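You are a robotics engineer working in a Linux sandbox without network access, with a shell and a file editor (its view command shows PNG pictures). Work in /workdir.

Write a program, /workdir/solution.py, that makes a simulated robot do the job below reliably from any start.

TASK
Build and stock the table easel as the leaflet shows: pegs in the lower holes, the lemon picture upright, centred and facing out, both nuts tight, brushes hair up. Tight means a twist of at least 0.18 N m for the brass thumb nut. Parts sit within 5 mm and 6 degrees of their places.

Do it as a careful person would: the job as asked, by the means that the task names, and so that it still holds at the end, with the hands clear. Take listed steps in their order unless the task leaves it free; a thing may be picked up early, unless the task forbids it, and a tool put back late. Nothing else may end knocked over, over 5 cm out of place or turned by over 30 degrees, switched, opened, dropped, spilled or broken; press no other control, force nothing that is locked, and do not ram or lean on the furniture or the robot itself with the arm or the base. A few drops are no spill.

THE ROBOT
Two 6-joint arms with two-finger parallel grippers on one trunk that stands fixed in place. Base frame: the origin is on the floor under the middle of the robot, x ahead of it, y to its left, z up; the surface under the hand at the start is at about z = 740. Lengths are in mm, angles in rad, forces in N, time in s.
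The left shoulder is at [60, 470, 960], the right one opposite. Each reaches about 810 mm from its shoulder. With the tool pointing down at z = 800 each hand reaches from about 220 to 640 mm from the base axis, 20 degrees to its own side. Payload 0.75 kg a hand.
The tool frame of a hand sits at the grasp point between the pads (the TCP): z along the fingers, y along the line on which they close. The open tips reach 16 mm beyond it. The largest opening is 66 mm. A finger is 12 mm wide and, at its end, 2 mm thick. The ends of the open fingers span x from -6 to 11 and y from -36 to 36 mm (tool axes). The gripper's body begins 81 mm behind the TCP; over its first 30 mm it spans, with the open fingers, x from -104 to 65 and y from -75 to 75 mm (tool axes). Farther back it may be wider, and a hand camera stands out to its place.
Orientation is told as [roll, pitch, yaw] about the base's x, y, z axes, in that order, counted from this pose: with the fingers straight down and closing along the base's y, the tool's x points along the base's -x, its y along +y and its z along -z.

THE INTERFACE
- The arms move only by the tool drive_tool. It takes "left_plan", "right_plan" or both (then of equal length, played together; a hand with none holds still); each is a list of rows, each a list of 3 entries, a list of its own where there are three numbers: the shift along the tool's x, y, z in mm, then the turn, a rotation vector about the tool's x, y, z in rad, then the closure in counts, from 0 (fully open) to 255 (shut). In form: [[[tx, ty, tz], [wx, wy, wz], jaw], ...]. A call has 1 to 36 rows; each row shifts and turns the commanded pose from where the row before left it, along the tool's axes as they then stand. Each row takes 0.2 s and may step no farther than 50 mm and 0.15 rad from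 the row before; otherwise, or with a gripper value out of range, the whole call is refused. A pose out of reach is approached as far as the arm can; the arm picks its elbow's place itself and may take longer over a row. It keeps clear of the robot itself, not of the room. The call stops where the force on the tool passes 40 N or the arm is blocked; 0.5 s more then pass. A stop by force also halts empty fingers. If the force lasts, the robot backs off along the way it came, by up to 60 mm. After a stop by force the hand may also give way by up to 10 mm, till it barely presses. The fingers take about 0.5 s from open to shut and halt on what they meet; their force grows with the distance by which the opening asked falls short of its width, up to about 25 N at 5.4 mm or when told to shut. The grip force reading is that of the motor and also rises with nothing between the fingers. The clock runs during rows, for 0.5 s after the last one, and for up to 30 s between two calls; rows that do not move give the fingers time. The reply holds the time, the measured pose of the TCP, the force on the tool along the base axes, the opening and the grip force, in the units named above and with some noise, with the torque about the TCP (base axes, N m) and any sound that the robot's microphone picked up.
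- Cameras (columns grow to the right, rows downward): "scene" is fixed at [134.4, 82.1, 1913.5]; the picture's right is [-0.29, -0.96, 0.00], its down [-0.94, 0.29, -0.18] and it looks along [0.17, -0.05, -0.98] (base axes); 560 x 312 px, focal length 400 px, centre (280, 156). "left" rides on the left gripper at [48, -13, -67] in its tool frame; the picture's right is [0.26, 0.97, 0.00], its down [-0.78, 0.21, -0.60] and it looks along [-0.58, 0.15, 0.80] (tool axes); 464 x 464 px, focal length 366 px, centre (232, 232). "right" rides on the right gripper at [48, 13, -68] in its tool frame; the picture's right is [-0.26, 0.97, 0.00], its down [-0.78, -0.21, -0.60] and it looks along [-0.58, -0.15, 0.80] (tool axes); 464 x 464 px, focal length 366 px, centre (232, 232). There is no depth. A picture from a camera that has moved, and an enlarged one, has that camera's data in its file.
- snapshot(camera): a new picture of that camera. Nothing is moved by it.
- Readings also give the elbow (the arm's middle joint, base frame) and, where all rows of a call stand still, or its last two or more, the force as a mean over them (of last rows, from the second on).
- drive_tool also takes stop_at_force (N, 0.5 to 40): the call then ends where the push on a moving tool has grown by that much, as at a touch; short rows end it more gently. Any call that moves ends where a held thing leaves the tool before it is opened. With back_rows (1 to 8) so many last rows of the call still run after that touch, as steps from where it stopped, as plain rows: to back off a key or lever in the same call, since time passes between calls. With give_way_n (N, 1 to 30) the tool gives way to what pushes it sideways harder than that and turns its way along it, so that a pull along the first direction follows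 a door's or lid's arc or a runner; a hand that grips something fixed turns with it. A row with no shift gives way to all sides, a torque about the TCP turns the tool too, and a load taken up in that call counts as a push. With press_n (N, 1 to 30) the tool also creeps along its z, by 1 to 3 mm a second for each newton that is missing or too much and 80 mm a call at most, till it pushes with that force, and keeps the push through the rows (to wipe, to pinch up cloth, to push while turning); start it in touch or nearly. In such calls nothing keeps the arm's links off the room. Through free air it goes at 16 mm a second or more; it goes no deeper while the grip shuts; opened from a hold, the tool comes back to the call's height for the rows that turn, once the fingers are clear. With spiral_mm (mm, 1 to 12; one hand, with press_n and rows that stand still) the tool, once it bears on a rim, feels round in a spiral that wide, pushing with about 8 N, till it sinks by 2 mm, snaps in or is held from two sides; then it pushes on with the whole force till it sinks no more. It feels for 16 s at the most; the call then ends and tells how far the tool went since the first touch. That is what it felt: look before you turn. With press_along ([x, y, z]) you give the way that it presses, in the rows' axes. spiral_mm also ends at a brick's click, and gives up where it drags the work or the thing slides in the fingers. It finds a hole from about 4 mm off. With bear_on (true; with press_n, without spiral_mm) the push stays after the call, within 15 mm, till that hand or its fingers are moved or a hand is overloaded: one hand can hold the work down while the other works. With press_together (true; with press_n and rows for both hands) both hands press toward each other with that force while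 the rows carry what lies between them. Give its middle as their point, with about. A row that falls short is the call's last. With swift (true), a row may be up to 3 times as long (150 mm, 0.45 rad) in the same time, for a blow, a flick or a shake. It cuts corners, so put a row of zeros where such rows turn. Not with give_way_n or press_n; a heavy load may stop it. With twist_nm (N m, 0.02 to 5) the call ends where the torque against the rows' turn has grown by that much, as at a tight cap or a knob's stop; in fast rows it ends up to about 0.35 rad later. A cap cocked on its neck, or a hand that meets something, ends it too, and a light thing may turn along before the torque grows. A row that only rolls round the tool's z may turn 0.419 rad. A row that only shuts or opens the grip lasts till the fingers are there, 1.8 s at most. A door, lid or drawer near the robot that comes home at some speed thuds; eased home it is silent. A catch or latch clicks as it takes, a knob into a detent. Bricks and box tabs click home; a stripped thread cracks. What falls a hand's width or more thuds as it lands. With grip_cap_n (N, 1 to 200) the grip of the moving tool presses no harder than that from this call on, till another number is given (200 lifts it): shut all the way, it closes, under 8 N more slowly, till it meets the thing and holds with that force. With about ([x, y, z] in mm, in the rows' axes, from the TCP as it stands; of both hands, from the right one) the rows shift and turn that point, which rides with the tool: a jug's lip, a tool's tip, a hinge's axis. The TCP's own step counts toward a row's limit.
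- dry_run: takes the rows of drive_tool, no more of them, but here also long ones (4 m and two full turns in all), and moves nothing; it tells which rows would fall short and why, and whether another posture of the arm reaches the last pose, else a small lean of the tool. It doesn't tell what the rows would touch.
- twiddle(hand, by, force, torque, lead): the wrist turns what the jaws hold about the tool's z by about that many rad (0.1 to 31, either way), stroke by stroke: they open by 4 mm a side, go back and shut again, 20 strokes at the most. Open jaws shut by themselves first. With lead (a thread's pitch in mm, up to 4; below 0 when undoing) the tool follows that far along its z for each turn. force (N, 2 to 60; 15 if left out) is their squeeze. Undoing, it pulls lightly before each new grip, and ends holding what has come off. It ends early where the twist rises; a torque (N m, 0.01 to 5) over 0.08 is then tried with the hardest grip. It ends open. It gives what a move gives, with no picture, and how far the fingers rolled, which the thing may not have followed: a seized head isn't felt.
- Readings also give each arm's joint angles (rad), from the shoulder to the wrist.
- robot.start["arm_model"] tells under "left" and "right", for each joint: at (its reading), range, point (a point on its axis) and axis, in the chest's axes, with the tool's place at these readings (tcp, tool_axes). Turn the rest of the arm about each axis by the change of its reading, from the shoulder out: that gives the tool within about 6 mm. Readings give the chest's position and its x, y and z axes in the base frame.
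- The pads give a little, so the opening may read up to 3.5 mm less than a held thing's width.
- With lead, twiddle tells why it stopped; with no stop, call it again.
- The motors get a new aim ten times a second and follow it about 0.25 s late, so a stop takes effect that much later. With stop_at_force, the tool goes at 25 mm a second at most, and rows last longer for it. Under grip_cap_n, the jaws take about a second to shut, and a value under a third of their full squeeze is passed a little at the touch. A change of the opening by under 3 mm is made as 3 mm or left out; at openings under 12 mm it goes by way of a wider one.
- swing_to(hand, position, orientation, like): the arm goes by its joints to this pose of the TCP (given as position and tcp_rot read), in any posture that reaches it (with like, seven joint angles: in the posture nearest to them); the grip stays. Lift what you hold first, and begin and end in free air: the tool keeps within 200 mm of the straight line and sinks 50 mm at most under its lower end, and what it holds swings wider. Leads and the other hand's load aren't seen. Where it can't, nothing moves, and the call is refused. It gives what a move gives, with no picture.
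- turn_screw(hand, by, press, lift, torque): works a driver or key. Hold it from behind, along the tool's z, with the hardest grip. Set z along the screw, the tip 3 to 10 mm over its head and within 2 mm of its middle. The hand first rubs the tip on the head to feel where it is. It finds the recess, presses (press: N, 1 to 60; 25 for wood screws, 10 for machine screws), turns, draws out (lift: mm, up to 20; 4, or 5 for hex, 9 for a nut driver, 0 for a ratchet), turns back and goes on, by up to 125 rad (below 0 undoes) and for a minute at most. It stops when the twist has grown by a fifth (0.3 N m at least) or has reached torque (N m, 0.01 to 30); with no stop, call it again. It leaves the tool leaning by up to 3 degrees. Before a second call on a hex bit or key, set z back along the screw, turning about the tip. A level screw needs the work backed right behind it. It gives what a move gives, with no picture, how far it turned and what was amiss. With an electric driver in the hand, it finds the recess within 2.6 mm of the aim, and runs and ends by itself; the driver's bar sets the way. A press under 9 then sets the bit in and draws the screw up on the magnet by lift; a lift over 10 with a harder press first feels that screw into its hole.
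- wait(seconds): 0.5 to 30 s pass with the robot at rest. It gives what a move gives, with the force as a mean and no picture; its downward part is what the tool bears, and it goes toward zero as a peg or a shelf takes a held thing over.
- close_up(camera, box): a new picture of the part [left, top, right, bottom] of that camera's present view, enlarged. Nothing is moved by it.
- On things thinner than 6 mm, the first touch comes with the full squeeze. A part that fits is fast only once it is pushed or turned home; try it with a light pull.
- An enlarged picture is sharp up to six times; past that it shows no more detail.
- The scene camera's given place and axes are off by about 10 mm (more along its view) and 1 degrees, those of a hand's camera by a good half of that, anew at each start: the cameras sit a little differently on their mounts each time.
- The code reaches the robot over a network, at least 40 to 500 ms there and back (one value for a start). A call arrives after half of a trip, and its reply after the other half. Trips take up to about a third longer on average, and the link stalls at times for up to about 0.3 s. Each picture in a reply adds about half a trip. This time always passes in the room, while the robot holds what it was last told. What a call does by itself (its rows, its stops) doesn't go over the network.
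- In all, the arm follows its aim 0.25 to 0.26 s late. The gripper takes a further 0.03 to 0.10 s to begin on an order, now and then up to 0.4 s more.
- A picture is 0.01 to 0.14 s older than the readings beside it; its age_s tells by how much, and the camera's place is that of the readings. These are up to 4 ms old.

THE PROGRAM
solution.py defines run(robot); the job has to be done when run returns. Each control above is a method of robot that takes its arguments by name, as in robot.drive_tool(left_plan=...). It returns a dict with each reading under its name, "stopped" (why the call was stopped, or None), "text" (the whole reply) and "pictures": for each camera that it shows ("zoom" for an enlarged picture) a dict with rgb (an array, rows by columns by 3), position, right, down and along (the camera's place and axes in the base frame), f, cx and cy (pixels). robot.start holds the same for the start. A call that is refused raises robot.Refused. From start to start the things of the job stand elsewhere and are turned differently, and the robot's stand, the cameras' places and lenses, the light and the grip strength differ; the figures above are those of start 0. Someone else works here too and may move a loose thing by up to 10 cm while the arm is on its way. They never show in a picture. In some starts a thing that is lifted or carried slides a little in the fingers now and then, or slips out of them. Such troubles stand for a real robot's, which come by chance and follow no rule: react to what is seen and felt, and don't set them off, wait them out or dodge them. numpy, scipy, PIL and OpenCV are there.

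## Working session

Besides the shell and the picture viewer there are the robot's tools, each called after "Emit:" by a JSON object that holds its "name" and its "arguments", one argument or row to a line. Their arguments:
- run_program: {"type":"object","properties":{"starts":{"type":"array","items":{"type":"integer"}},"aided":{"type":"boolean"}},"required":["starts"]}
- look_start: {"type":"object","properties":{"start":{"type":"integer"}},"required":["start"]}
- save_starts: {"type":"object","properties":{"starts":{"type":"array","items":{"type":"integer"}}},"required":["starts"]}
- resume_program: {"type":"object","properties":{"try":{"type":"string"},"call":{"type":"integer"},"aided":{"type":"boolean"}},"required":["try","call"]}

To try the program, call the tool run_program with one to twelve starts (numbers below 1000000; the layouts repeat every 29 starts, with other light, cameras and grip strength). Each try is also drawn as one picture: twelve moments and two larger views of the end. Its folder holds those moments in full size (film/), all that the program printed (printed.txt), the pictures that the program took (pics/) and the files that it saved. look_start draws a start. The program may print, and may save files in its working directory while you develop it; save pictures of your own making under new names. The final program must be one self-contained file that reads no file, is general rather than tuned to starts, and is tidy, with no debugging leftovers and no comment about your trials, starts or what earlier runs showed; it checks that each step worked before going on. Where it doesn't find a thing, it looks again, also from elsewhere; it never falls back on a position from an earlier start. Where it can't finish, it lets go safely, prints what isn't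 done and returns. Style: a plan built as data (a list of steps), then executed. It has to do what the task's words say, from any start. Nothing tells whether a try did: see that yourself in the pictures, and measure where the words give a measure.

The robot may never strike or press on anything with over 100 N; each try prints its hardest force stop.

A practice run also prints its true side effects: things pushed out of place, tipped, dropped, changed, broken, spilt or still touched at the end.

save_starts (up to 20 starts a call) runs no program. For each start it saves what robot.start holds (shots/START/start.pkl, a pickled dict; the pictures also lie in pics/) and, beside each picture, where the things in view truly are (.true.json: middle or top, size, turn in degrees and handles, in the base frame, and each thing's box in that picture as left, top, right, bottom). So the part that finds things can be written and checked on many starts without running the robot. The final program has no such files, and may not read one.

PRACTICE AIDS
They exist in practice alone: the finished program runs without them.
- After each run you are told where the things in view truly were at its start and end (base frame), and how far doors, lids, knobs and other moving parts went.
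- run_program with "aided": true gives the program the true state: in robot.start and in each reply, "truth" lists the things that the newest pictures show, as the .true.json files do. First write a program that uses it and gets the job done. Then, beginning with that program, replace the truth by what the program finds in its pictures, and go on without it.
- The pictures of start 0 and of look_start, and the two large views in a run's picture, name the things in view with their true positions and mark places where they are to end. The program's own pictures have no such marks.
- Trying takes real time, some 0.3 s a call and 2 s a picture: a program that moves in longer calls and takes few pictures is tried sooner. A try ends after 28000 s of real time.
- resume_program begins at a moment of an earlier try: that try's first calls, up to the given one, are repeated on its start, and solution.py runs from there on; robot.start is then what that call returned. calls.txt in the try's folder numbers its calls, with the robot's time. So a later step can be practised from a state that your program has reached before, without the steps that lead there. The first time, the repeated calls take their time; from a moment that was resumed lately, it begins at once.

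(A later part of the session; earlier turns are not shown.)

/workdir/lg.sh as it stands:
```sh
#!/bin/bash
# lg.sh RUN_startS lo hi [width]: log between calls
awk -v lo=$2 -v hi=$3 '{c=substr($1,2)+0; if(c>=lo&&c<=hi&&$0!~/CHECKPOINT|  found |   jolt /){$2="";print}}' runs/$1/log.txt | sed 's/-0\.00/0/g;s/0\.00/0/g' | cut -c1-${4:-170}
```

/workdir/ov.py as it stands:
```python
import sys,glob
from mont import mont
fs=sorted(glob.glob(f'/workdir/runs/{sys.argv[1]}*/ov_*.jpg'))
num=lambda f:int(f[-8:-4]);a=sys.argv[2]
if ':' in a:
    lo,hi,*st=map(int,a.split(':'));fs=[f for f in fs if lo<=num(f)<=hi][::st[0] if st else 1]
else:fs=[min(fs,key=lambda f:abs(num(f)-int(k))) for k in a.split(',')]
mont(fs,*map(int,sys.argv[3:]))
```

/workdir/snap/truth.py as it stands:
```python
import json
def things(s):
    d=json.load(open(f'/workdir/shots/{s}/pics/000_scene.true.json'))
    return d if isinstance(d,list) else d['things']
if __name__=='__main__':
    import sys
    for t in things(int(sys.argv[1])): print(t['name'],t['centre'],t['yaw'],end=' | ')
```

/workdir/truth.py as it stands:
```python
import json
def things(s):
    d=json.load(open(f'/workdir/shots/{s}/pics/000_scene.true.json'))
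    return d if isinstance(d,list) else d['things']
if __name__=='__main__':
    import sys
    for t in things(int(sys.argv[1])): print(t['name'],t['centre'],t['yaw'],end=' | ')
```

```bash
cd /workdir; grep -A25 Traceback runs/037_start25/log.txt | cut -c1-200; ./lg.sh 037_start25 325 360
```

```text
c355 p158 Traceback (most recent call last):
  File "/workdir/dev.py", line 16, in run
    carry_out(w,step)
    ~~~~~~~~~^^^^^^^^
  File "/workdir/lib.py", line 2497, in carry_out
    step.skill(world, step).run()
    ~~~~~~~~~~^^^^^^^^^^^^^
  File "/workdir/lib.py", line 1972, in __init__
    self.world, self.step, self.thing, self.arm = world, step, world[step.thing], fetch(world, step)
                                                                                  ~~~~~^^^^^^^^^^^^^
  File "/workdir/lib.py", line 2465, in fetch
    take(thing, carry)
    ~~~~^^^^^^^^^^^^^^
  File "/workdir/lib.py", line 1846, in take
    see_load(arm)
    ~~~~~~~~^^^^^
  File "/workdir/lib.py", line 1792, in see_load
    seen = arm.world.look(arm.camera, [arm.load])[arm.load]
           ~~~~~~~~~~~~~~^^^^^^^^^^^^^^^^^^^^^^^^
  File "/workdir/lib.py", line 1039, in look
    return {thing: seen[0] for thing, seen in self.study([self.picture(camera)], things).items()}
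                                              ~~~~~~~~~~^^^^^^^^^^^^^^^^^^^^^^^^^^^^^^^^
  File "/workdir/harness.py", line 63, in study
    r=study0(w,pictures,things)
  File "/workdir/lib.py", line 1036, in study
    return {thing: self.track(pictures, thing) for thing in things if thing.found}
c327  hover True 0.65 (-0.46 -0.03 0.18 0 0 0)
c329  near True 0.83 (-0.49 0.01 0.16 0 0 0)
c333  at (1.28 -0.21 0.48 0 0 0)
c336  shut 15.10 16.00 (1.56 0.43 0.85 0 0 0.01)
c338  held True 0.78 15.10 (4.26 0.37 3.64 0.32 -0.47 -0.04)
c341  held True 0.80 15.10 (4.28 0.41 3.47 0.40 -0.97 -0.16)
c342  take canvas left 0.39 lean 0 open 44.00 pad (0 -15.00 114.00) along (0 -0.50 -0.87) fitted
c345  hover True 0.94 (-0.76 -7.47 -6.00 -0.06 0.02 0)
c347  near True 0.73 (-0.47 -6.86 -5.11 -0.05 0.01 0)
c350  at (0.38 -1.20 0.06 0 0 0)
c351  shut 15.10 16.00 (0.69 -0.18 0.34 0 0 0)
c354  held False 0.23 15.10 (0.69 0 0.34 0 0.22 0)
c355  Traceback (most recent call last):
c355  END wall 1475 cpu 143
```

```bash
cd /workdir; cat src/g_find.py src/e_arm.py
```

```text
# ---------------------------------------------------------------- finding things

TABLE_HUES = np.array([-0.1, 0.21])
COMPASS = np.array([np.cos(np.arange(16) * np.pi / 8), np.sin(np.arange(16) * np.pi / 8)])
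LEAST_IN_SIGHT = {'base': 0.5, 'leaflet': 0.3, 'canvas': 0.6, 'rack': 0.6}
CONVINCING = {'ledge': 0.72, 'upright': 0.77, 'rail': 0.72, 'clamp': 0.72, 'canvas': 0.62}
STANDS = {'canvas': 'holder', 'red brush': 'rack', 'blue brush': 'rack'}


def likeness(picture):
    """How much each pixel looks like each colour, taking the table's green as the measure."""
    rgb = cv2.GaussianBlur(picture.rgb, (0, 0), 0.7)
    tones, glare = tone(rgb), np.clip((rgb.max(-1) - np.float32(215)) / 30, 0, 1)[..., None]
    few, table = tones[::4, ::4].reshape(-1, 3), np.r_[2.8, TABLE_HUES]
    for width in (0.12, 0.08, 0.05):
        green = few[(norm(few[:, 1:] - table[1:]) < width) & (few[:, 0] > 2.3)]
        table = np.median(green, 0) if len(green) > 60 else table
    apart = []
    for mean, spread in zip(TONES, TONE_SPREADS):
        off = (tones - np.float32(table) - mean) / spread
        paled = np.where(off * np.sign(mean) * (-1, 1, 1) < 0, 1 - 0.6 * glare, 1) if mean[0] >= 0 else 1
        apart.append(np.square(off * paled).sum(-1))
    like = 1 / (1 + np.square(np.stack(apart, -1) / 7))
    like[..., :1] *= 1 - glare
    like[..., 1:] *= 1 - like[..., :1]
    return like


class Sight:
    """A picture sorted into colours, with the depth and paint of the known things that it shows."""

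    def __init__(self, world, picture):
        self.world, self.picture, self.like = world, picture, likeness(picture)

    def widen_table(self):
        """Takes the green that shows into the table's known extent."""
        v, u = np.nonzero(cv2.erode(self.like[..., 0], np.ones((9, 9)))[::4, ::4] > 0.5)
        C = self.picture.camera.T
        rays = self.picture.rays(4.0 * np.c_[u, v]) @ C[:3, :3].T
        rays = rays[rays[:, 2] < -0.45]
        if len(rays) > 300:
            low, high = np.percentile(C[:2, 3] + rays[:, :2] * (TABLE_Z - C[2, 3]) / rays[:, 2:], (0.5, 99.5), axis=0)
            self.world.table = np.array([np.minimum(low, self.world.table[0]), np.maximum(high, self.world.table[1])])

    def leave_out(self, thing):
        with_it = [other for other in self.world.things.values() if other is thing or other.parent is thing]
        self.C, self.others = self.picture.camera.T, self.world.backdrop(with_it)
        grid = np.moveaxis(np.mgrid[:self.picture.size[1] + 1:3, :self.picture.size[0] + 1:3][::-1], 0, -1)
        self.rays = self.picture.rays(grid.reshape(-1, 2)) @ self.C[:3, :3].T
        depth, self.paint = (a.reshape(grid.shape[:2]) for a in cast(self.C[:3, 3], self.rays, self.others)[:2])
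        self.depth = np.where(self.paint > 0, depth, 1e6)
        return self

    def colours(self, pixels, distance, paints):
        """At some pixels: the likeness to some paints, to what is known to be there, and whether that hides them."""
        u, v = np.moveaxis(np.clip(np.rint(pixels), 0, self.picture.size - 1).astype(int), -1, 0)
        known, depth = self.paint[(v + 1) // 3, (u + 1) // 3], self.depth[(v + 1) // 3, (u + 1) // 3]
        hidden = ~self.picture.holds(pixels) | (depth < distance - 3) | (known == paints)
        return self.like[v, u, paints], np.maximum(self.like[v, u, 0], self.like[v, u, known]), hidden

    def shows(self, shape, T):
        """The shares of a placed shape that are in sight, and that are in sight and look like the bare table."""
        seen = move(inv(self.C) @ T, shape.middle + 0.9 * (shape.skin(shape.radius / 5) - shape.middle))
        pixels = self.picture.pixels(seen)
        hidden = self.colours(pixels, norm(seen), -1)[2]
        return (~hidden).mean(), (~hidden * self.colours(pixels, norm(seen), 0)[0]).mean()

    def seeds(self, colour, height):
        """Where things of a colour, with their middles at that height, may be."""
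        like = np.zeros(self.paint.shape)
        some = cv2.dilate(self.like[..., PAINTS[colour]], np.ones((5, 5)))[::3, ::3]
        like[:some.shape[0], :some.shape[1]] = some
        rays = self.rays[((like > 0.3) & (self.paint != PAINTS[colour])).ravel() & (self.rays[:, 2] < -0.15)]
        return (self.C[:3, 3] + rays * (height - self.C[2, 3]) / rays[:, 2:])[:, :2]


class Template:
    """A shape that rests on the table, or some way above it. A place of it is an x, a y and a heading."""

    def __init__(self, shape, up, lift=0.0):
        T = swing(up, Z) @ shift(-shape.middle)
        self.shape, self.rest = shape, shift(0, 0, TABLE_Z + lift - shape.bottom(T)) @ T
        self.middle, self.round = move(self.rest, shape.middle), not shape.symmetry and abs(up[2]) > 0.9
        self.lift = lift
        solids = [solid for solid in shape.solids if solid.colour != 'table']
        skins = [solid.middle + 0.85 * (solid.skin(shape.radius / 12) - solid.middle) for solid in solids]
        paints = np.repeat([PAINTS[solid.colour] for solid in solids], [len(skin) for skin in skins])
        paints[::2][paints[::2] == PAINTS['white']] = PAINTS['print']
        some = np.random.default_rng(0).permutation(len(paints))[:60]
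        self.inside, self.paints = move(self.rest, np.vstack(skins)[some]), paints[some]
        directions = np.vstack([DRAWS[:40, :3], box(*[(-1, 1)] * 3)])
        self.corners = move(self.rest, shape.points[np.unique((shape.points @ directions.T).argmax(0))])

    def pose(self, place):
        return shift(place[0], place[1], 0) @ turn(Z, place[2]) @ self.rest

    def scores(self, sight, places):
        """How well, from 0 to 1, its colours show within its silhouette at each place and not around it."""
        views = hinge(2, places[:, 2])
        views[:, :2, 3] = places[:, :2]
        views = inv(sight.C) @ views
        inside, corners = (points @ views[:, :3, :3].transpose(0, 2, 1) + views[:, None, :3, 3]
                           for points in (self.inside, self.corners))
        like, _, hidden = sight.colours(sight.picture.pixels(inside), norm(inside), self.paints)
        filled = np.where(hidden, 0.3, like).mean(1) * np.clip(3 * (~hidden).mean(1), 0, 1)
        distance, corners = norm(corners).min(1)[:, None], sight.picture.pixels(corners)
        margin = 1.5 + (2.5 + self.shape.radius / 60) * sight.picture.focal / distance[..., None]
        rim = np.take_along_axis(corners, (corners @ COMPASS).argmax(1)[..., None], 1) + margin * COMPASS.T
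        sides = np.roll(rim, -1, 1) - rim
        rim = np.concatenate([rim + share * sides for share in (0.15, 0.5, 0.85)], 1)
        like, usual, hidden = sight.colours(rim, distance, PAINTS[self.shape.colour])
        clear = np.where(hidden, 0.6, np.maximum(usual, 0.6 * (1 - like)))
        worst = clear.reshape(len(places), 3, -1).mean(1).min(1)
        return filled * np.average(clear, 1, np.tile(np.sqrt(norm(sides)), 3)) * (0.4 + 0.6 * np.minimum(worst / 0.6, 1))

    def refine(self, sight, places):
        """The best place near each of some places, and its score."""
        length = np.ptp(self.corners[:, :2], axis=0).max()
        for width in (1, 0.7, 0.5, 0.3, 0.2, 0.1):
            jitter = sight.world.random.normal(0, width, (len(places), 70, 3)) * (3 + length / 16, 3 + length / 16, 0.12)
            jitter[:, 0] = 0
            tried = places[:, None] + jitter * (1, 1, not self.round)
            scores = self.scores(sight, tried.reshape(-1, 3)).reshape(len(places), -1)
            places = tried[range(len(places)), scores.argmax(1)]
        return places, scores.max(1)

    def guesses(self, sight, seeds):
        """The best few places, well apart, near some seeds; with their scores."""
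        if not len(seeds):
            return []
        random, draws = sight.world.random, min(len(seeds) * (6 if self.round else 120), 9000)
        places = np.c_[random.choice(seeds, draws) + random.normal(0, 2, (draws, 2)), random.uniform(-np.pi, np.pi, draws)]
        places, scores = self.refine(sight, places[self.apart(places, self.scores(sight, places), 14)])
        return [(scores[k], self, places[k]) for k in self.apart(places, scores, 4)]

    def apart(self, places, scores, count):
        kept, left = [], scores.copy()
        while len(kept) < count and left.max() >= 0:
            kept.append(left.argmax())
            left[norm(places[:, :2] - places[kept[-1], :2]) < min(np.ptp(self.corners, axis=0).min() + 8, 40)] = -1
        return kept


def templates(thing):
    """The ways that a thing may rest: as things are laid out or, once it has been handled, on any side."""
    shape = CANVAS_IN_HOLDER if thing.kind == 'canvas' and not thing.handled else thing.shape
    ways = [Template(shape, X if thing.kind == 'upright' else Z, 4 * thing.kind.endswith('brush'))]
    if thing.handled:
        ups = [Z, X, -Z, Y, -X, -Y][:2 if thing.kind == 'rail' else {0: 3, 2: 4, 1: 6}[shape.symmetry]]
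        ups = [shape.settled(up) for up in ups if np.ptp(shape.points @ up) < 60]
        lifts = (0, PLATE_Z) if shape.radius < 40 else (0,)
        return ways * (thing.kind == 'canvas' or thing.kind.endswith('brush')) + [
            Template(shape, up, lift) for up in ups for lift in lifts]
    return ways + [Template(shape, X)] * (thing.kind == 'peg')


def vacant(world, thing, places, lift):
    """Whether a thing may stand at each of some places: on the table or the base, and not within another thing."""
    points = np.c_[places[:, :2], np.full(len(places), TABLE_Z + lift + 5)]
    free = ((places[:, :2] > world.table[0] - 15) & (places[:, :2] < world.table[1] + 15)).all(1)
    if lift == PLATE_Z:
        free &= SHAPES['base'].solids[0].distance(move(inv(world['base'].T), points - 12 * Z)) < 0
    for shape, T in world.placed([thing]):
        if shape is not SHAPES.get(STANDS.get(thing.kind)):
            free &= np.min([solid.distance(move(inv(T), points)) for solid in shape.solids], 0) > 3
    return free


def narrow_doubt(shape, T):
    """How far off a pose may be that was found by colours alone."""
    A, size = adjoint(shift(shape.middle)), shape.high - shape.low
    up, loose = np.abs(T[2, :3]), 2.5 if shape.colour == 'white' else 1
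    return A @ np.diag(np.square(np.r_[3 + (1 - up) * (size / 22 + loose), 0.02 + 0.02 * loose * up])) @ A.T


def examine(sight, thing, template, place):
    """The way round, if there is a clear one, in which a guess fits the picture's edges."""
    ways, places = [], np.array([place, place + (0, 0, np.pi)][:1 if template.round else 2])
    if thing.kind in ('canvas', 'leaflet') and not thing.handled:
        places = places[np.cos(places[:, 2]) > 0]
    for place, score in zip(*template.refine(sight, places)):
        T = template.pose(place)
        if score < 0.2 or sight.shows(thing.shape, T)[0] < LEAST_IN_SIGHT.get(thing.kind, 0.8):
            continue
        found = fit(sight.picture, sight.C, template.shape, T, sight.others, narrow_doubt(thing.shape, T))
        if found and found.count >= 30 and found.quality * score ** 0.5 > 0.38:
            turned_by = Rotation.from_matrix((found.T @ inv(template.rest))[:3, :3]).as_euler('xyz')[2]
            ways.append((found.quality, score, template, [*move(found.T, template.shape.middle)[:2], turned_by]))
    ways.sort(key=lambda way: -way[0])
    undecided = len(ways) > 1 and thing.kind not in ('rail', 'rack') and ways[0][0] < ways[1][0] + 0.08
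    return [way for way in ways[:1] if way[0] > CONVINCING.get(thing.kind, 0.55) and not undecided]


def find(sight, thing):
    """Looks in a picture for a thing on the table, by its colours and then by its edges."""
    world, guesses = sight.world, []
    sight.leave_out(thing)
    for template in templates(thing):
        seeds = sight.seeds(thing.shape.colour, template.middle[2])
        guesses += template.guesses(sight, seeds[vacant(world, thing, seeds, template.lift)])
    verdicts = [verdict for score, template, place in sorted(guesses, key=lambda guess: -guess[0])[:4 + 4 * thing.handled]
                if score > 0.2 and vacant(world, thing, place[None], template.lift)[0]
                for verdict in examine(sight, thing, template, place)]
    if not verdicts:
        return False
    *_, template, place = max(verdicts, key=lambda verdict: verdict[0] * verdict[1] ** 0.5)
    T, tilt = template.pose(place), 0.03 if thing.handled or thing.kind in STANDS else 0.003
    if thing.found and template.shape is thing.shape:
        T = min(T @ symmetries(thing.shape, 72), key=lambda alike: norm(gap(alike, thing.T)[3:]))
    thing.put(T, [40, 40, 2 if thing.handled else 0.2, tilt, tilt, 0.003 if template.round else 0.1],
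              pivot=shift(*place[:2], TABLE_Z + template.lift))
    thing.play = None
    if template.shape is CANVAS_IN_HOLDER:
        world['holder'].put(T @ shift(0, 0, -HOLDER_FLOOR), flat_doubt(1.5, 0.01), thing)
    found = world.measure(sight.picture, thing, narrow_doubt(thing.shape, T) / 9)
    if not found or found.quality < SEEN:
        thing.lose()
    return thing.found


def scan(arm):
    """Takes a picture, measures what is known, and looks for what has been moved or not yet been found."""
    world, picture = arm.world, arm.world.shoot(arm.camera)
    sight = Sight(world, picture)
    sight.widen_table()
    seen = {thing: seen[0] for thing, seen in world.study([picture], world.things.values()).items()}
    arm.views += bool(seen.get(world['base']))
    for thing in world.things.values() if arm.views >= 3 else [world['base']]:
        if thing.kind == 'holder' or thing.found and (thing.parent or seen.get(thing, None) is None):
            continue
        if thing.found:
            if seen[thing] and thing.quality > CONVINCING.get(thing.kind, 0):
                continue
            in_sight, bare = sight.leave_out(thing).shows(thing.shape, thing.T)
            note('  missed', thing.name, thing.quality, in_sight, bare) if in_sight > .5 else 0  # note
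            if in_sight < 0.5 or bare < 0.12 and (in_sight < 0.8 or not thing.shape.symmetry):
                continue
        if find(sight, thing):
            seen[thing] = True
            note('  found', thing.name, thing.middle)
        elif thing.found and bare > 0.5 * in_sight:
            thing.lose()
    return seen


def viewpoints(arm, point, distances, slants, count=1500):
    """Random postures from which an arm's camera looks at a point, so far off and so far from the vertical."""
    random = arm.world.random
    slant, bearing = random.uniform(*slants, count), random.uniform(-np.pi, np.pi, count)
    C = hinge(2, bearing) @ hinge(1, np.pi - slant) @ hinge(2, random.uniform(-np.pi, np.pi, count))
    C[:, :3, 3] = point - (C[:, :3, 2] - 0.1 * C[:, :3, 1]) * random.uniform(*distances, (count, 1))
    postures = inverse(arm.side, C @ inv(arm.camera.local))
    return postures[slack(postures) > 0.12]


def reach_any(arm, postures, margin=25.0):
    """Takes an arm to the first of some postures that is clear and can be got to."""
    obstacles, tries = arm.world.obstacles(arm), 0
    for q in postures[:60]:
        if tries < 3 and arm_clearance(arm, q[None], obstacles, laden=True)[0] >= margin:
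            try:
                legs = route(arm, q)
            except Trouble:
                tries += 1
                continue
            drive(arm, legs)
            return True
    return False


def scan_from(arm, point, distances=(380, 520), slants=(0, 0.8)):
    postures = viewpoints(arm, np.r_[point[:2], TABLE_Z + 20], distances, slants)
    postures[:4] = postures[np.argsort(np.abs(postures[:4] - arm.q).max(1))]
    return scan(arm) if reach_any(arm, postures) else {}


def nearer_arm(world, point):
    arm = world.arms[int(point[1] < 0)]
    park(world.other(arm))
    return arm


def sweep(world, wanted, around):
    """Looks at the table from many places, outward from a point, until the wanted things are found."""
    for spacing in (190, 150, 120):
        spots = np.array([(x, y) for x in np.arange(330, 780, spacing) for y in np.arange(-700, 800, spacing)], float)
        spots = np.vstack([around[:2], spots + world.random.uniform(-25, 25, spots.shape)])
        for spot in spots[np.argsort(norm(spots - around[:2]))]:
            if all(thing.found for thing in wanted):
                return
            if not world['base'].found or ((spot > world.table[0] + 30) & (spot < world.table[1] - 30)).all():
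                scan_from(nearer_arm(world, spot), spot)
        for thing in wanted:
            thing.handled |= not thing.found and thing.kind not in ('base', 'leaflet', 'holder', 'rack')
    missing = [thing.name for thing in wanted if not thing.found]
    if missing:
        raise Trouble('not found: ' + ', '.join(missing))


def survey(world):
    """Finds the base, learns each arm's errors from views of it, and finds everything else."""
    base = world['base']
    for arm in world.arms:
        arm.anchor()
    sweep(world, [base], np.array([500.0, 60.0]))
    for arm in world.arms:
        park(world.other(arm))
        for _ in range(14):
            if arm.views < 6:
                scan_from(arm, base.middle + (0, 20 * arm.side * arm.views, 0), (330, 480), (0, 1))
        if arm.views < 4:
            raise Trouble(f'the {arm.name} camera does not see the base')
    for arm in world.arms[::-1]:
        for spot in ((-80, 380), (120, 380), (-120, 150)):
            if not all(thing.found for thing in world.things.values()):
                park(world.other(arm))
                scan_from(arm, base.T[:2, 3] + np.multiply(spot, (1, arm.side)))
    sweep(world, list(world.things.values()), base.middle)
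    world.surveyed, base.play = True, base.covariance(flat_doubt(6, 0.03), base.T)


# ---------------------------------------------------------------- driving an arm

def joint_reading(reply, name):
    return np.delete(np.array(reply[name + '_joint angles'], float), 2)


def told_pose(shot):
    u, _, v = np.linalg.svd(np.array([shot['right'], shot['down'], shot['along']]).T)
    return pose(u @ v, shot['position'])


def hand_spheres(side):
    """Points with radii that cover a gripper and, apart from it, one finger."""
    def cover(pieces):
        skins = [Solid(points).skin(spacing) for points, spacing, _ in pieces]
        return np.vstack([np.c_[skin, np.full(len(skin), piece[2])] for skin, piece in zip(skins, pieces)])
    return (cover([(piece, 16, 4) for piece in hand_pieces(side)]),
            cover([(FINGER_TIP, 5, 0), (FINGER_ROOT, 11, 1.5)]))


class Arm:
    """An arm with its gripper and camera. It offsets each command by the joints' sag and friction."""
    PARKED = np.array([-0.9, -0.5, 1.7, 0.0, 1.5, 0.0])
    MASSES = ((1, 0.8, (20, 0, 200)), (2, 0.7, (0, 0, 160)), (5, 0.9, (0, 0, 90)))
    SOFTNESS = np.array([0, 2.75, 2.55, 9, 4.5, 0]) / 1000
    FRICTION = np.array([4, 12, 6.5, 4, 4, 5]) / 1000
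    GRAIN = np.array([0.1] * 3 + [np.radians(0.01)] * 3)  # the robot rounds each row to this

    def __init__(self, world, name):
        self.world, self.name, self.side = world, name, SIDES[name]
        start = world.robot.start
        self.joints = Joints(world.belief, self.side, joint_reading(start, name))
        self.camera = Frame(world.belief, name)
        self.camera.put(told_pose(start['pictures'][name]), doubt(5, 0.008), self.joints)
        self.hand, self.finger = hand_spheres(self.side)
        self.width, self.jaw, self.load = start[name + '_grip_width'], 0, None
        self.way, self.turned_at, self.learned, self.trust = np.ones(6, int), None, np.zeros((2, 6)), 0
        self.sent, self.aim, self.views, self.wrench = None, None, 0, None

    @property
    def q(self):
        return self.joints.q

    @property
    def T(self):
        return self.joints.T

    def placed(self, q=None, opening=None):
        """Its links and fingers as placed shapes."""
        frames, opening = chain(self.side, self.q if q is None else q), opening or self.width
        return ([(UPPER_LINK, frames[1]), (LOWER_LINK, frames[2]), (HANDS[self.side], frames[6])]
                + [(FINGERS[sign], frames[6] @ shift(0, sign * opening / 2, 0)) for sign in (1, -1)])

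    def spheres(self, postures, opening):
        """Centres, for each posture, and radii of spheres that cover the arm."""
        frames, finger = chain(self.side, postures), self.finger + (0, opening / 2, 0, 0)
        links = [(6, np.vstack([self.hand, finger, finger * (1, -1, 1, 1)])),
                 (2, np.array([(0, 0, z, 46.0) for z in range(0, 301, 30)])),
                 (1, np.array([(0, 0, z, 55.0) for z in range(180, 301, 40)]))]
        centres = [points[:, :3] @ frames[k][:, :3, :3].transpose(0, 2, 1) + frames[k][:, None, :3, 3]
                   for k, points in links]
        return np.concatenate(centres, 1), np.concatenate([points[:, 3] for _, points in links])

    def sag(self, q):
        frames, S, torque = chain(self.side, q), screws(self.side, q), np.zeros(6)
        for k, mass, centre in self.MASSES:
            torque[:k + 1] += 9.8e-3 * mass * (S[:3].T + np.cross(S[3:].T, move(frames[k], centre)))[:k + 1, 2]
        return self.SOFTNESS * torque

    def lag(self, q):
        """How far a command has to lie beyond joints that have come to rest."""
        return self.sag(q) + self.learned[(self.way + 1) // 2, range(6)]

    def excess(self):
        return self.sent - self.joints.reading - self.joints.errors[2] - self.lag(self.q)

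    def learn(self):
        """Corrects the lag by where the last free move ended, as far as the readings and pictures tell."""
        used = (self.way + 1) // 2, range(6)
        self.learned[used], self.trust = np.clip(self.learned[used] + self.trust * self.excess(), -0.016, 0.016), 0

    def anchor(self):
        """Makes the commanded pose known by naming it."""
        q = self.joints.reading + self.sag(self.q)
        T = forward(self.side, q)
        try:
            self.world.call('swing_to', hand=self.name, position=T[:3, 3].tolist(), like=np.insert(q, 2, 0).tolist(),
                            orientation=Rotation.from_matrix(T[:3, :3] @ DOWN).as_euler('xyz').tolist())
        except self.world.robot.Refused:
            pass
        self.sent, self.aim, self.trust = q, T, 0

    def send(self, commands, **options):
        rows, longer = [], 3 if options.get('swift') else 1
        for T in forward(self.side, np.array(commands)):
            step = gap(self.aim, T)
            parts = int(max(norm(step[:3]) / 49, norm(step[3:]) / 0.148) / longer) + 1
            for here in [nudge(self.aim, step * (k + 1) / parts) for k in range(parts)]:
                row = np.rint(gap(self.aim, here) / self.GRAIN) * self.GRAIN
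                self.aim = nudge(self.aim, row)
                rows.append([row[:3].tolist(), row[3:].tolist(), self.jaw])
        self.sent = commands[-1]
        for k in range(0, len(rows), 36):
            stopped = self.world.call('drive_tool', **{self.name + '_plan': rows[k:k + 36]}, **options)['stopped']
            if stopped:
                self.anchor()
                raise Stopped(f'the {self.name} arm was {stopped}')

    def commands(self, path, pace):
        """Those that lead through the postures of a path by at most pace mm a row."""
        tools, turns = forward(self.side, path), np.abs(np.diff(path, axis=0))
        strides = np.maximum(norm(np.diff(tools[:, :3, 3], axis=0)), 260 * norm(turns))
        run = np.r_[0, np.cumsum(strides + 1e-6)]
        for count in itertools.count(1):
            ramp = np.minimum(np.minimum(np.arange(count) + 1, count - np.arange(count)), max(1, min(pace / 8, 4)))
            if run[-1] * ramp.max() / ramp.sum() <= pace:
                break
        stops = np.r_[0, np.cumsum(ramp)] / ramp.sum() * run[-1]
        postures = np.array([np.interp(stops, run, column) for column in path.T]).T
        commands = []
        for k, q in enumerate(postures):
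            ahead = postures[k:] - q
            change = ahead[(np.abs(ahead) > 0.0015).argmax(0), range(6)]
            way = np.where(change != 0, np.sign(change), self.way).astype(int)
            self.way, self.turned_at = way, np.where(way != self.way, q, self.turned_at)
            commands.append(q - self.joints.errors[:2].sum(0) + self.lag(q) + self.FRICTION * self.way)
        return commands + commands[-1:]

    def follow(self, *legs, pace=35.0, touching=False, **options):
        """Moves through the postures of some legs, at one pace or at one for each leg."""
        self.learn()
        commands, start, self.turned_at, paces = [], self.q, self.q, np.resize(pace, len(legs))
        for leg, pace in zip(legs, paces):
            path = np.vstack([start, leg])
            commands, start = commands + self.commands(path, pace), path[-1]
        commands += commands[-1:] * int(pace < 15) + [commands[-1] - self.FRICTION * self.way]
        self.send(commands, swift=bool(paces.max() > 40), **options)
        if np.abs(self.excess()).max() > 0.09:
            self.anchor()
            raise Trouble(f'the {self.name} arm did not get where it was sent')
        self.trust = (0.25 if pace > 25 else 0.45) * (self.way * (start - self.turned_at) > 0.005) * (not touching)

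    def straight(self, start, T):
        path = inverse(self.side, between(start, T))
        if slack(path).min() < -0.09 or np.abs(np.diff(np.vstack([self.q, path]), axis=0)).max() > 0.5:
            raise Trouble(f'the {self.name} arm cannot go straight there')
        return path

    def go(self, T, pace=12.0, touching=False):
        """Takes the tool to a pose in a straight line."""
        self.follow(self.straight(self.T, T)[1:], pace=pace, touching=touching)

    def run_up(self, T, back):
        """Comes to a pose from a little way back, so that all joints have taken up their slack for going on."""
        path = self.straight(shift(back) @ T, T)
        run = path[-1] - path[0]
        way = np.where(np.abs(run) > 0.0005, np.sign(run), self.way)
        run = way * np.maximum(way * run, 0.008)
        self.follow([path[-1] - run], [path[-1] - run / 4], path[-1:], pace=5)

    def off_by(self, T):
        step = gap(self.T, T)
        return max(norm(step[:3]), 80 * norm(step[3:]))

    def settle(self, T, back, within=1.3):
        """Goes to a pose and tries again, from a little way back, until the readings agree."""
        if self.off_by(T) > 7:
            self.go(T)
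        for _ in range(3):
            if self.off_by(T) > within:
                self.run_up(T, back)

    def open(self, width):
        self.jaw = int(round(255 * (1 - np.clip(width, 0, WIDEST) / WIDEST)))
        self.send([self.sent])

    def shut(self, force):
        self.learn()
        self.jaw = 255
        self.send([self.sent] * 2, grip_cap_n=force)
```

```bash
cd /workdir; sed -n '/Traceback/,$p' runs/037_start25/log.txt | tail -22 | cut -c1-200; cat src/c_vision.py src/d_belief.py; python3 ov.py 037_start25 338,341,345,347,354 5 320
```

```text
    return {thing: seen[0] for thing, seen in self.study([self.picture(camera)], things).items()}
                                              ~~~~~~~~~~^^^^^^^^^^^^^^^^^^^^^^^^^^^^^^^^
  File "/workdir/harness.py", line 63, in study
    r=study0(w,pictures,things)
  File "/workdir/lib.py", line 1036, in study
    return {thing: self.track(pictures, thing) for thing in things if thing.found}
                   ~~~~~~~~~~^^^^^^^^^^^^^^^^^
  File "/workdir/lib.py", line 1016, in track
    fits = [self.measure(picture, thing) for picture in pictures[::order]][::order]
            ~~~~~~~~~~~~^^^^^^^^^^^^^^^^
  File "/workdir/lib.py", line 1000, in measure
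    found = self.fit(picture, thing, sought)
  File "/workdir/lib.py", line 994, in fit
    found = fit(picture, picture.camera.T, thing.shape, thing.T, self.backdrop([thing]), spread, sought)
  File "/workdir/lib.py", line 571, in fit
    line = outline(picture, C, shape, nudge(T, step), others)
  File "/workdir/lib.py", line 478, in outline
    along = (edges[k, 1] - edges[k, 0]) / lengths[k, None]
             ~~~~~^^^^^^
IndexError: index 0 is out of bounds for axis 0 with size 0

c355 p158 END wall 1475 cpu 143


# ---------------------------------------------------------------- fitting models to pictures

def tone(rgb):
    """Brightness and two hues, all as logarithms, so that a camera's gains only shift them."""
    level = np.log(np.asarray(rgb, np.float32) + 12)
    red, green, blue = np.moveaxis(level, -1, 0)
    return np.stack([level.mean(-1) * 0.6, red - green, (red + green) / 2 - blue], -1)


class Picture:
    """An image with its lens and the camera that took it."""

    def __init__(self, camera, rgb, focal, centre):
        self.camera, self.rgb, self.focal, self.centre = camera, rgb, focal, np.array(centre) - 0.5
        self.size = np.array(rgb.shape[1::-1])
        self.blurred = {}

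    def pixels(self, points):
        return points[..., :2] / np.maximum(points[..., 2:], 1e-3) * self.focal + self.centre

    def rays(self, pixels):
        return unit(np.c_[(pixels - self.centre) / self.focal, np.ones(len(pixels))])

    def holds(self, pixels, margin=0):
        return ((pixels > margin) & (pixels < self.size - 1 - margin)).all(-1)

    def sample(self, pixels, blur=1):
        if blur not in self.blurred:
            self.blurred[blur] = cv2.GaussianBlur(self.rgb.astype(np.float32), (0, 0), 0.8 * blur)
        pixels = pixels.astype(np.float32)
        return cv2.remap(self.blurred[blur], pixels[..., 0], pixels[..., 1], cv2.INTER_LINEAR,
                         borderMode=cv2.BORDER_REPLICATE)


IN_HOLE = -0.5


def cast(origin, rays, placed):
    """Depth, paint, shade and index of the placed shape that each ray meets first."""
    depth, shades = np.full(len(rays), 1e6), np.full(len(rays), np.nan)
    paint, who = np.zeros(len(rays), int), np.full(len(rays), -1)
    for k, (shape, T) in enumerate(placed):
        middle = move(T, shape.middle) - origin
        near = np.flatnonzero(middle @ middle - (rays @ middle) ** 2 < shape.radius ** 2)
        if not len(near):
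            continue
        start, along = (origin - T[:3, 3]) @ T[:3, :3], rays[near] @ T[:3, :3]
        for solid in shape.solids:
            middle = solid.middle - start
            close = middle @ middle - (along @ middle) ** 2 < solid.radius ** 2
            if not close.any():
                continue
            entry, leave, face = solid.span(start, along[close])
            shade = 0.2 * (solid.normals[face] @ T[2, :3] - 1)
            for hole in solid.holes:
                first, last, _ = hole.span(start, along[close])
                through = (first <= entry + 0.01) & (last > entry)
                entry, shade = np.where(through, last, entry), np.where(through, IN_HOLE, shade)
            met = (entry < leave - 0.01) & (entry > 0) & (entry < depth[near[close]])
            i = near[close][met]
            depth[i], paint[i], shades[i], who[i] = entry[met], PAINTS[solid.colour], shade[met], k
    return depth, paint, shades, who


@dataclass
class Outline:
    """Points on a shape's visible edges: where they should show, how they move with its pose, and by how
    many pixels they may be off."""
    pixels: np.ndarray
    across: np.ndarray
    contrast: np.ndarray
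    slopes: np.ndarray
    grain: float
    outward: np.ndarray = None

    @property
    def weight(self):
        """What each point counts for, since neighbours err together."""
        return min(30 / len(self.pixels), 0.5) / self.grain ** 2

    def weights(self, trust):
        """The same as a matrix, for points trusted that much, allowing that the shape looks swollen or shrunk."""
        each = self.weight * trust
        common = each * self.outward
        return np.diag(each) - np.outer(common, common) / (common @ self.outward + (1.5 * self.grain) ** -2)


def outline(picture, C, shape, T, others, count=240):
    """The outline of a shape at T among others, seen from C; None where too little of it shows."""
    local = inv(C) @ T
    eye, edges = inv(local)[:3, 3], []
    for solid in shape.solids:
        facing = np.sum((eye - solid.edges[:, :1]) * solid.faces, 2) > 0
        edges.append(solid.edges[(facing[:, 0] != facing[:, 1]) | (facing.all(1) & solid.sharp)])
        edges += [hole.edges[hole.sharp] for hole in solid.holes]
    edges = np.vstack(edges)
    lengths = norm(edges[:, 1] - edges[:, 0])
    run = (np.arange(8 * count) + 0.5) / (8 * count) * lengths.sum()
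    ends = np.cumsum(lengths)
    k = np.searchsorted(ends, run)
    along = (edges[k, 1] - edges[k, 0]) / lengths[k, None]
    points = edges[k, 1] - along * (ends[k] - run)[:, None]
    seen = move(local, points)
    pixels = picture.pixels(seen)
    tangent = picture.pixels(move(local, points + 0.1 * along)) - pixels
    i = np.flatnonzero((seen[:, 2] > 15) & picture.holds(pixels, 4) & (norm(tangent) * seen[:, 2] > 0.025 * picture.focal))
    i = i[np.sort(np.unique(np.floor(pixels[i] / 2) @ (1, 4096), return_index=True)[1])]
    if len(i) < 10:
        return None
    i = i[np.unique(np.linspace(0, len(i) - 1, 2 * count).astype(int))]
    points, seen, pixels, across = points[i], seen[i], pixels[i], unit(tangent[i])[:, ::-1] * (1, -1)
    rays = picture.rays(np.vstack([pixels - 1.2 * across, pixels + 1.2 * across])) @ C[:3, :3].T
    depth, paint, shade, who = (a.reshape(2, -1) for a in cast(C[:3, 3], rays, [(shape, T)] + others))
    beyond = (depth - norm(seen)) / (1.5 + 6 * norm(seen) / picture.focal) / np.where(who == 0, 1 if shape.symmetry else 3, 1)
    contrast = np.diff(TONES[paint] + shade[..., None] * X, axis=0)[0]
    contrast[(paint == PAINTS['brass']).any(0) & (norm(contrast) > 0.07)] = np.nan
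    keep = ((beyond.min(0) > -1) & (np.abs(beyond).min(0) < 1) & (who == 0).any(0)
            & ~(norm(contrast) < 0.07) & (paint != PAINTS['black']).all(0))
    if keep.sum() < 10:
        return None
    pull = np.c_[across, -np.sum(across * seen[:, :2], 1) / seen[:, 2]] * picture.focal / seen[:, 2:] @ local[:3, :3]
    return Outline(pixels[keep], across[keep], unit(contrast[keep]), np.c_[pull, np.cross(points, pull)][keep],
                   np.hypot(0.4, shape.roughness * picture.focal / np.median(seen[keep, 2])),
                   np.diff(1.0 * (who == 0), axis=0)[0, keep])


def responses(picture, line, reach, step=1):
    """Across each point of an outline: how well the picture shows its contrast there, and any contrast."""
    offsets = step * np.arange(-reach - 1, reach + 2)[None, :, None] * line.across[:, None]
    sideways = 1.5 * step * line.across[:, None, ::-1] * (1, -1)
    profile = sum(picture.sample(line.pixels[:, None] + offsets + k * sideways, step) for k in (-1, 0, 1)) / 3
    tones = tone(profile)
    change = (tones[:, 2:] - tones[:, :-2]) / 2
    match = np.sum(change * line.contrast[:, None], 2)
    score = np.where(np.isnan(match), 0.7 * norm(change), np.maximum(match, 0) ** 2 / (norm(change) + 1e-6))
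    return score, norm(profile[:, 2:] - profile[:, :-2])


def find_edges(picture, line, reach):
    """How many pixels off each point its edge is found, and how clearly."""
    score, raw = responses(picture, line, reach)
    offsets, rows = np.arange(-reach, reach + 1), np.arange(len(score))
    inner, peaks = score[:, 1:-1], np.zeros_like(score)
    peaks[:, 1:-1] = inner * ((inner >= score[:, :-2]) & (inner > score[:, 2:]))
    k = (np.sqrt(np.minimum(peaks, 0.12)) * np.exp(-0.5 * (offsets / (0.8 * reach)) ** 2)).argmax(1)
    clarity = np.clip((peaks[rows, k] - 0.008) / 0.025, 0, 1)
    k = np.clip(k, 2, len(offsets) - 3)
    k = k + np.stack([raw[rows, k - 1], raw[rows, k], raw[rows, k + 1]]).argmax(0) - 1
    a, b, c = raw[rows, k - 1], raw[rows, k], raw[rows, k + 1]
    return offsets[k] + np.clip((a - c) / (2 * np.minimum(a - 2 * b + c, -1e-6)), -1, 1), clarity


DRAWS = np.random.default_rng(0).standard_normal((2400, 6))


def search(picture, line, spread):
    """The step, within a spread of poses, that lays an outline best on the picture's edges."""
    thin = slice(None, None, len(line.pixels) // 120 + 1)
    line = Outline(line.pixels[thin], line.across[thin], line.contrast[thin], line.slopes[thin], line.grain)
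    J, prior = line.slopes, np.linalg.inv(spread)
    sway = np.sqrt(np.sum(J @ spread * J, 1).max())
    if sway < 1.2:
        return np.zeros(6)
    step = int(sway / 10) + 1
    reach = int(3.5 * sway / step) + 4
    score = np.minimum(responses(picture, line, reach, step)[0] / 0.05, 1)
    steps = DRAWS @ np.linalg.cholesky(spread).T * np.linspace(0, 1.5, len(DRAWS))[:, None] ** 0.3
    for width in np.geomspace(max(sway / step / 2.5, 1), 0.7, 4):
        smooth = gaussian_filter1d(score, width, axis=1) * (1 + width / 1.5) ** 0.7
        at = np.clip(np.rint(steps @ J.T / step).astype(int) + reach, 0, 2 * reach)
        merit = 40 * smooth[np.arange(len(J)), at].mean(1) - 0.5 * np.sum(steps @ prior * steps, 1)
        best = steps[np.argsort(-merit)[:24]]
        narrower = np.linalg.inv(prior + 3 * J.T @ J / len(J) / (width * step) ** 2)
        steps = np.vstack([best, np.repeat(best, 50, 0) + DRAWS[:1200] @ np.linalg.cholesky(narrower).T * 0.7])
    return best[0]


@dataclass
class Fit:
    """A pose found in a picture, the share of its outline's points that were seen there, and what that tells."""
    T: np.ndarray
    quality: float
    count: int
    information: np.ndarray


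def fit(picture, C, shape, T, others, spread, sought=None):
    """Fits a shape, believed to be at T with that covariance, to a picture; None if it doesn't show."""
    line = outline(picture, C, shape, T, others)
    if line is None:
        return None
    prior, step = np.linalg.inv(spread), search(picture, line, spread if sought is None else sought)
    for reach in (5, 4, 3):
        line = outline(picture, C, shape, nudge(T, step), others)
        if line is None:
            return None
        error, clarity = find_edges(picture, line, reach)
        J, more = line.slopes, np.zeros(6)
        for width in np.linspace(reach / 2, max(reach / 4, 1.5 * line.grain), 4):
            pull = J.T @ line.weights(clarity / (1 + ((error - J @ more) / width) ** 2) ** 2)
            information = pull @ J
            more = np.linalg.solve(information + prior, pull @ error - prior @ step)
        step = step + more
        if reach < 5 and np.abs(J @ more).max() < 0.4:
            break
    good = (clarity > 0.3) & (np.abs(error - J @ more) < 2 * line.grain)
    ways = (line.across @ np.array([np.cos(np.arange(12) * np.pi / 12), np.sin(np.arange(12) * np.pi / 12)])) ** 4
    worst = ((good @ ways + 3 * good.mean()) / (ways.sum(0) + 3)).min()
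    return Fit(nudge(T, step), (good.mean() + worst) / 2, len(good), information)


# ---------------------------------------------------------------- what is believed of the world

class Filter:
    """The joint covariance of all small errors. Its members keep the best guesses themselves."""
    SIZE = 180

    def __init__(self):
        self.P, self.members, self.used = np.zeros((self.SIZE, self.SIZE)), [], 0

    def enrol(self, member, count):
        member.slot = slice(self.used, self.used + count)
        self.used += count
        self.members.append(member)

    def reset(self, slot, covariance):
        self.P[slot], self.P[:, slot] = 0, 0
        self.P[slot, slot] = covariance

    def state(self):
        return self.P.copy(), [vars(member).copy() for member in self.members]

    def restore(self, state):
        self.P = state[0].copy()
        for member, saved in zip(self.members, state[1]):
            vars(member).update(saved)

    def spread(self, G):
        return G @ self.P @ G.T + np.diag([0.04] * 3 + [0.0004] * 3) ** 2

    def correct(self, G, step):
        change = self.P @ G.T @ np.linalg.solve(self.spread(G), step)
        for member in self.members:
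            member.absorb(change[member.slot])

    def narrowed(self, G, information):
        link = self.P @ G.T
        P = self.P - link @ np.linalg.solve(np.eye(6) + information @ self.spread(G), information) @ link.T
        return (P + P.T) / 2


class Frame:
    """A pose that is known roughly, in the base frame or riding on a parent."""

    def __init__(self, belief, name):
        self.belief, self.name, self.parent, self.local = belief, name, None, None
        belief.enrol(self, 6)

    @property
    def T(self):
        if self.local is None:
            raise Trouble(f'the {self.name} has been lost from sight')
        return self.local if self.parent is None else self.parent.T @ self.local

    def absorb(self, change):
        if self.local is not None:
            self.local = nudge(self.local, change)

    def slopes(self):
        """Its twist in the base frame for each error that the filter holds."""
        J = np.zeros((6, Filter.SIZE)) if self.parent is None else self.parent.slopes()
        J[:, self.slot] = adjoint(self.T)
        return J

    def covariance(self, sigmas, pivot):
        """That of shifts and turns along the axes of a pivot, told in its own axes."""
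        A = adjoint(inv(self.T) @ pivot)
        return A @ np.diag(np.square(sigmas)) @ A.T

    def put(self, T, sigmas, parent=None, pivot=None):
        self.parent, self.local = parent, T if parent is None else inv(parent.T) @ T
        self.belief.reset(self.slot, self.covariance(sigmas, shift(T[:3, 3]) if pivot is None else pivot))


def doubt(shifted, turned_by):
    return np.array([shifted] * 3 + [turned_by] * 3)


def flat_doubt(shifted, turned_by):
    return np.array([shifted, shifted, 0.15, 0.001, 0.001, turned_by])


def relative(frame, to):
    """How the filter's errors move a frame, in its own axes, as seen from another."""
    return adjoint(inv(frame.T)) @ (frame.slopes() - to.slopes())


class Thing(Frame):
    """A thing of the job or near it; until it is found it has no pose."""

    def __init__(self, belief, name, kind):
        super().__init__(belief, name)
        self.kind, self.shape, self.handled, self.play, self.quality = kind, SHAPES[kind], False, None, None
        self.last_seen = None

    def loosen(self, share=1.0):
        """Allows that it has moved by a share of its play."""
        play = self.covariance(doubt(2, 0.012), shift(self.middle)) if self.play is None else self.play
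        self.belief.P[self.slot, self.slot] += share ** 2 * play

    def lose(self):
        self.last_seen, self.parent, self.local = self.middle, None, None

    @property
    def found(self):
        return self.local is not None and (not isinstance(self.parent, Thing) or self.parent.found)

    @property
    def middle(self):
        return move(self.T, self.shape.middle)


class Joints:
    """An arm's true angles: the readings plus a fixed error, one that drifts with posture, and rounding."""
    FIXED, DRIFT, ROUNDING = np.array([0.02, 0.01, 0.012, 0.045, 0.03, 0.04]), 0.0018, 0.0005

    def __init__(self, belief, side, reading):
        self.belief, self.side, self.reading, self.errors = belief, side, reading, np.zeros((3, 6))
        belief.enrol(self, 18)
        belief.reset(self.slot, np.diag(np.r_[self.FIXED, [self.DRIFT] * 6, [self.ROUNDING] * 6] ** 2))

    @property
    def q(self):
        return self.reading + self.errors.sum(0)

    @property
    def T(self):
        return forward(self.side, self.q)

    def absorb(self, change):
        self.errors = self.errors + change.reshape(3, 6)

    def slopes(self):
        J = np.zeros((6, Filter.SIZE))
        J[:, self.slot] = np.tile(screws(self.side, self.q), 3)
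        return J

    def moved(self, reading):
        kept = np.exp(-norm(reading - self.reading) / 0.6)
        keep, P = np.repeat([1, kept, 0], 6), self.belief.P
        P[self.slot] *= keep[:, None]
        P[:, self.slot] *= keep
        P[self.slot, self.slot] += np.diag(np.repeat([0, self.DRIFT, self.ROUNDING], 6) ** 2 * (1 - keep ** 2))
        self.reading, self.errors = reading, self.errors * keep.reshape(3, 6)
```

View /workdir/v/a.png

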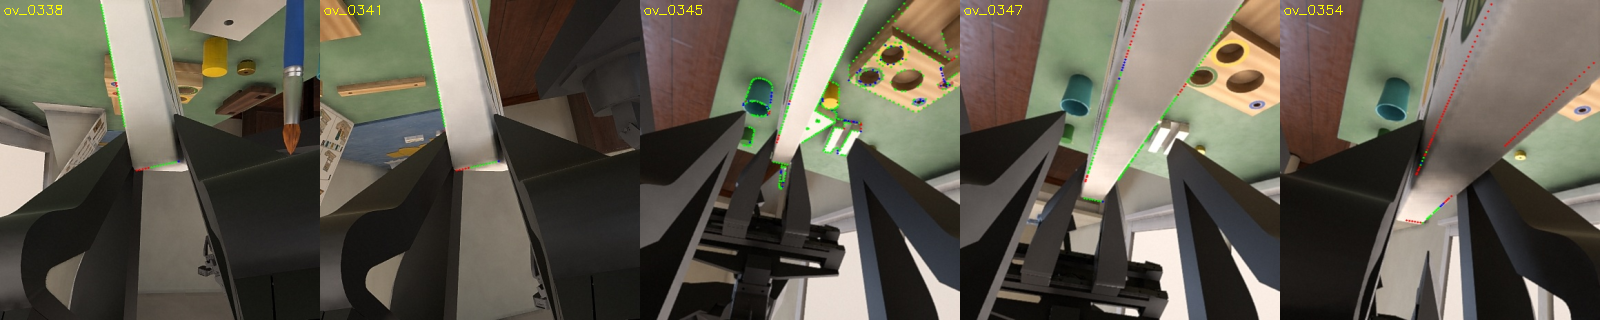

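```bash
cd /workdir; grep -E "found (peg|nut)|missed|take|hover|near|TROUBLE|blocked|twins" runs/037_start18/log.txt | cut -d' ' -f1,3- | sed 's/-0\.00/0/g' | cut -c1-150 | head -60; python3 -c "
from truth import things
for t in things(18): print(t['name'],t['centre']) if 'peg' in t['name'] else 0"
```

```text
c11   found nut 1 (326.28 50.84 748.00)
c11   found nut 2 (295.16 -1.18 748.00)
c15   missed green pot 0.39 1.00 0.04
c15   found peg 1 (588.41 -43.48 763.00)
c17   missed nut 1 0.44 0.84 0.00
c24   missed upright 1 0.76 0.95 0.01
c24   found peg 2 (185.07 -61.26 763.00)
c26   missed nut 1 0.46 0.59 0.00
c28   missed upright 1 0.76 1.00 0.01
c28   missed upright 2 0.75 1.00 0.01
c28   missed nut 1 0.46 0.53 0.00
c32   missed blue brush 0.46 0.53 0.12
c32   missed peg 2 0.13 1.00 0.01
c36   missed peg 2 0.13 1.00 0.08
c39   missed upright 1 0.76 1.00 0.01
c39   missed upright 2 0.63 1.00 0.01
c43   missed cup 0.37 0.99 0.01
c43   missed peg 2 0.11 1.00 0.01
c49   missed upright 1 0.65 0.59 0.00
c51   missed upright 2 0.66 1.00 0.01
c53   missed cup 0.43 0.52 0.00
c53   missed peg 2 0.12 1.00 0.02
c56 blocked [peg 1]
c56 take canvas right 0.03 lean 0.00 open 44.00 pad (0 0 114.00) along (0.00 0.17 -0.98) table
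c60 hover True 0.67 (0.33 0.11 0.20 0 0 0)
c62 near True 0.63 (0.32 0.09 0.23 0 0 0)
c79 twins upright 1 (0.96 1.51 0.63 0.91)
c79 twins peg 1 (1.75 13.67 0.87 0.77)
c79 twins nut 1 (2.11 2.12 2.13 2.00)
c80 take upright 1 left 0.96 lean 0 open 50.00 pad (2.84 -0.02 130.00) along (-1.00 0 0) fitted
c84 hover True 0.95 (0.07 0.03 0.08 0 0 0.00)
c86 near True 0.97 (0.19 0.09 0.12 0 0 0.00)
c126 take upright 2 left 1.16 lean 0 open 50.00 pad (3.32 -0.05 109.98) along (-0.94 0.00 -0.34) fitted
c130 hover True 0.89 (1.10 0.86 0.38 0.00 -0.01 0)
c132 near True 0.88 (0.17 0.63 0.39 0.00 0 0)
c165 take peg 1 right 1.65 lean 0 open 42.00 pad (0 0.00 34.00) along (-0.66 0.12 -0.74) fitted
c170 hover True 1.00 (-0.05 0.07 0.06 0.00 0 0.00)
c172 near True 0.93 (-0.04 0.10 0.03 0.00 0 0)
c224 take peg 2 left 0.78 lean 0 open 42.00 pad (0 0 34.00) along (0.31 0.26 -0.91) fitted
c229   missed peg 2 0.09 1.00 0.02
c229 hover False 0.09 (0.00 0.00 0.00 0.00 0.00 0.00)
c229 TROUBLE the peg 2 is not where it was
c229 take peg 2 left 0.78 lean 0 open 42.00 pad (0 0 34.00) along (0.31 0.26 -0.91) fitted
c231   missed peg 2 0.05 1.00 0.02
c231 hover False 0.05 (0.00 0.00 0.00 0.00 0.00 0.00)
c231 TROUBLE the peg 2 is not where it was
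c231 take peg 2 left 1.26 lean 0 open 42.00 pad (0 0.00 34.00) along (0.29 0.29 -0.91) fitted
c234   missed peg 2 0.13 1.00 0.17
c234 hover False 0.13 (-0.26 0.03 0.00 0.00 0.00 0)
c234 TROUBLE the peg 2 is not where it was
c234 take peg 2 left 1.48 lean 0 open 26.00 pad (0 0.00 34.00) along (0.32 0.38 -0.87) fitted
c237   missed peg 2 0.06 1.00 0.01
c237 hover False 0.06 (0.00 0.00 0.00 0.00 0.00 0.00)
c237 TROUBLE the peg 2 is not where it was
c237 take peg 2 left 1.72 lean 0 open 26.00 pad (0 0.00 34.00) along (0.26 0.31 -0.91) fitted
c240   missed peg 2 0.17 1.00 0.11
c240 hover False 0.17 (-0.06 0.05 0.00 0.00 0.00 0)
c240 TROUBLE the peg 2 is not where it was
c240 take peg 2 left 1.91 lean 0 open 26.00 pad (0.00 0.00 34.00) along (0.26 0.31 -0.91) fitted
c242   missed peg 2 0.10 1.00 0.15
ledge peg [317.0, -348.0, 763.0]
peg holder [437.0, -253.0, 752.0]
```

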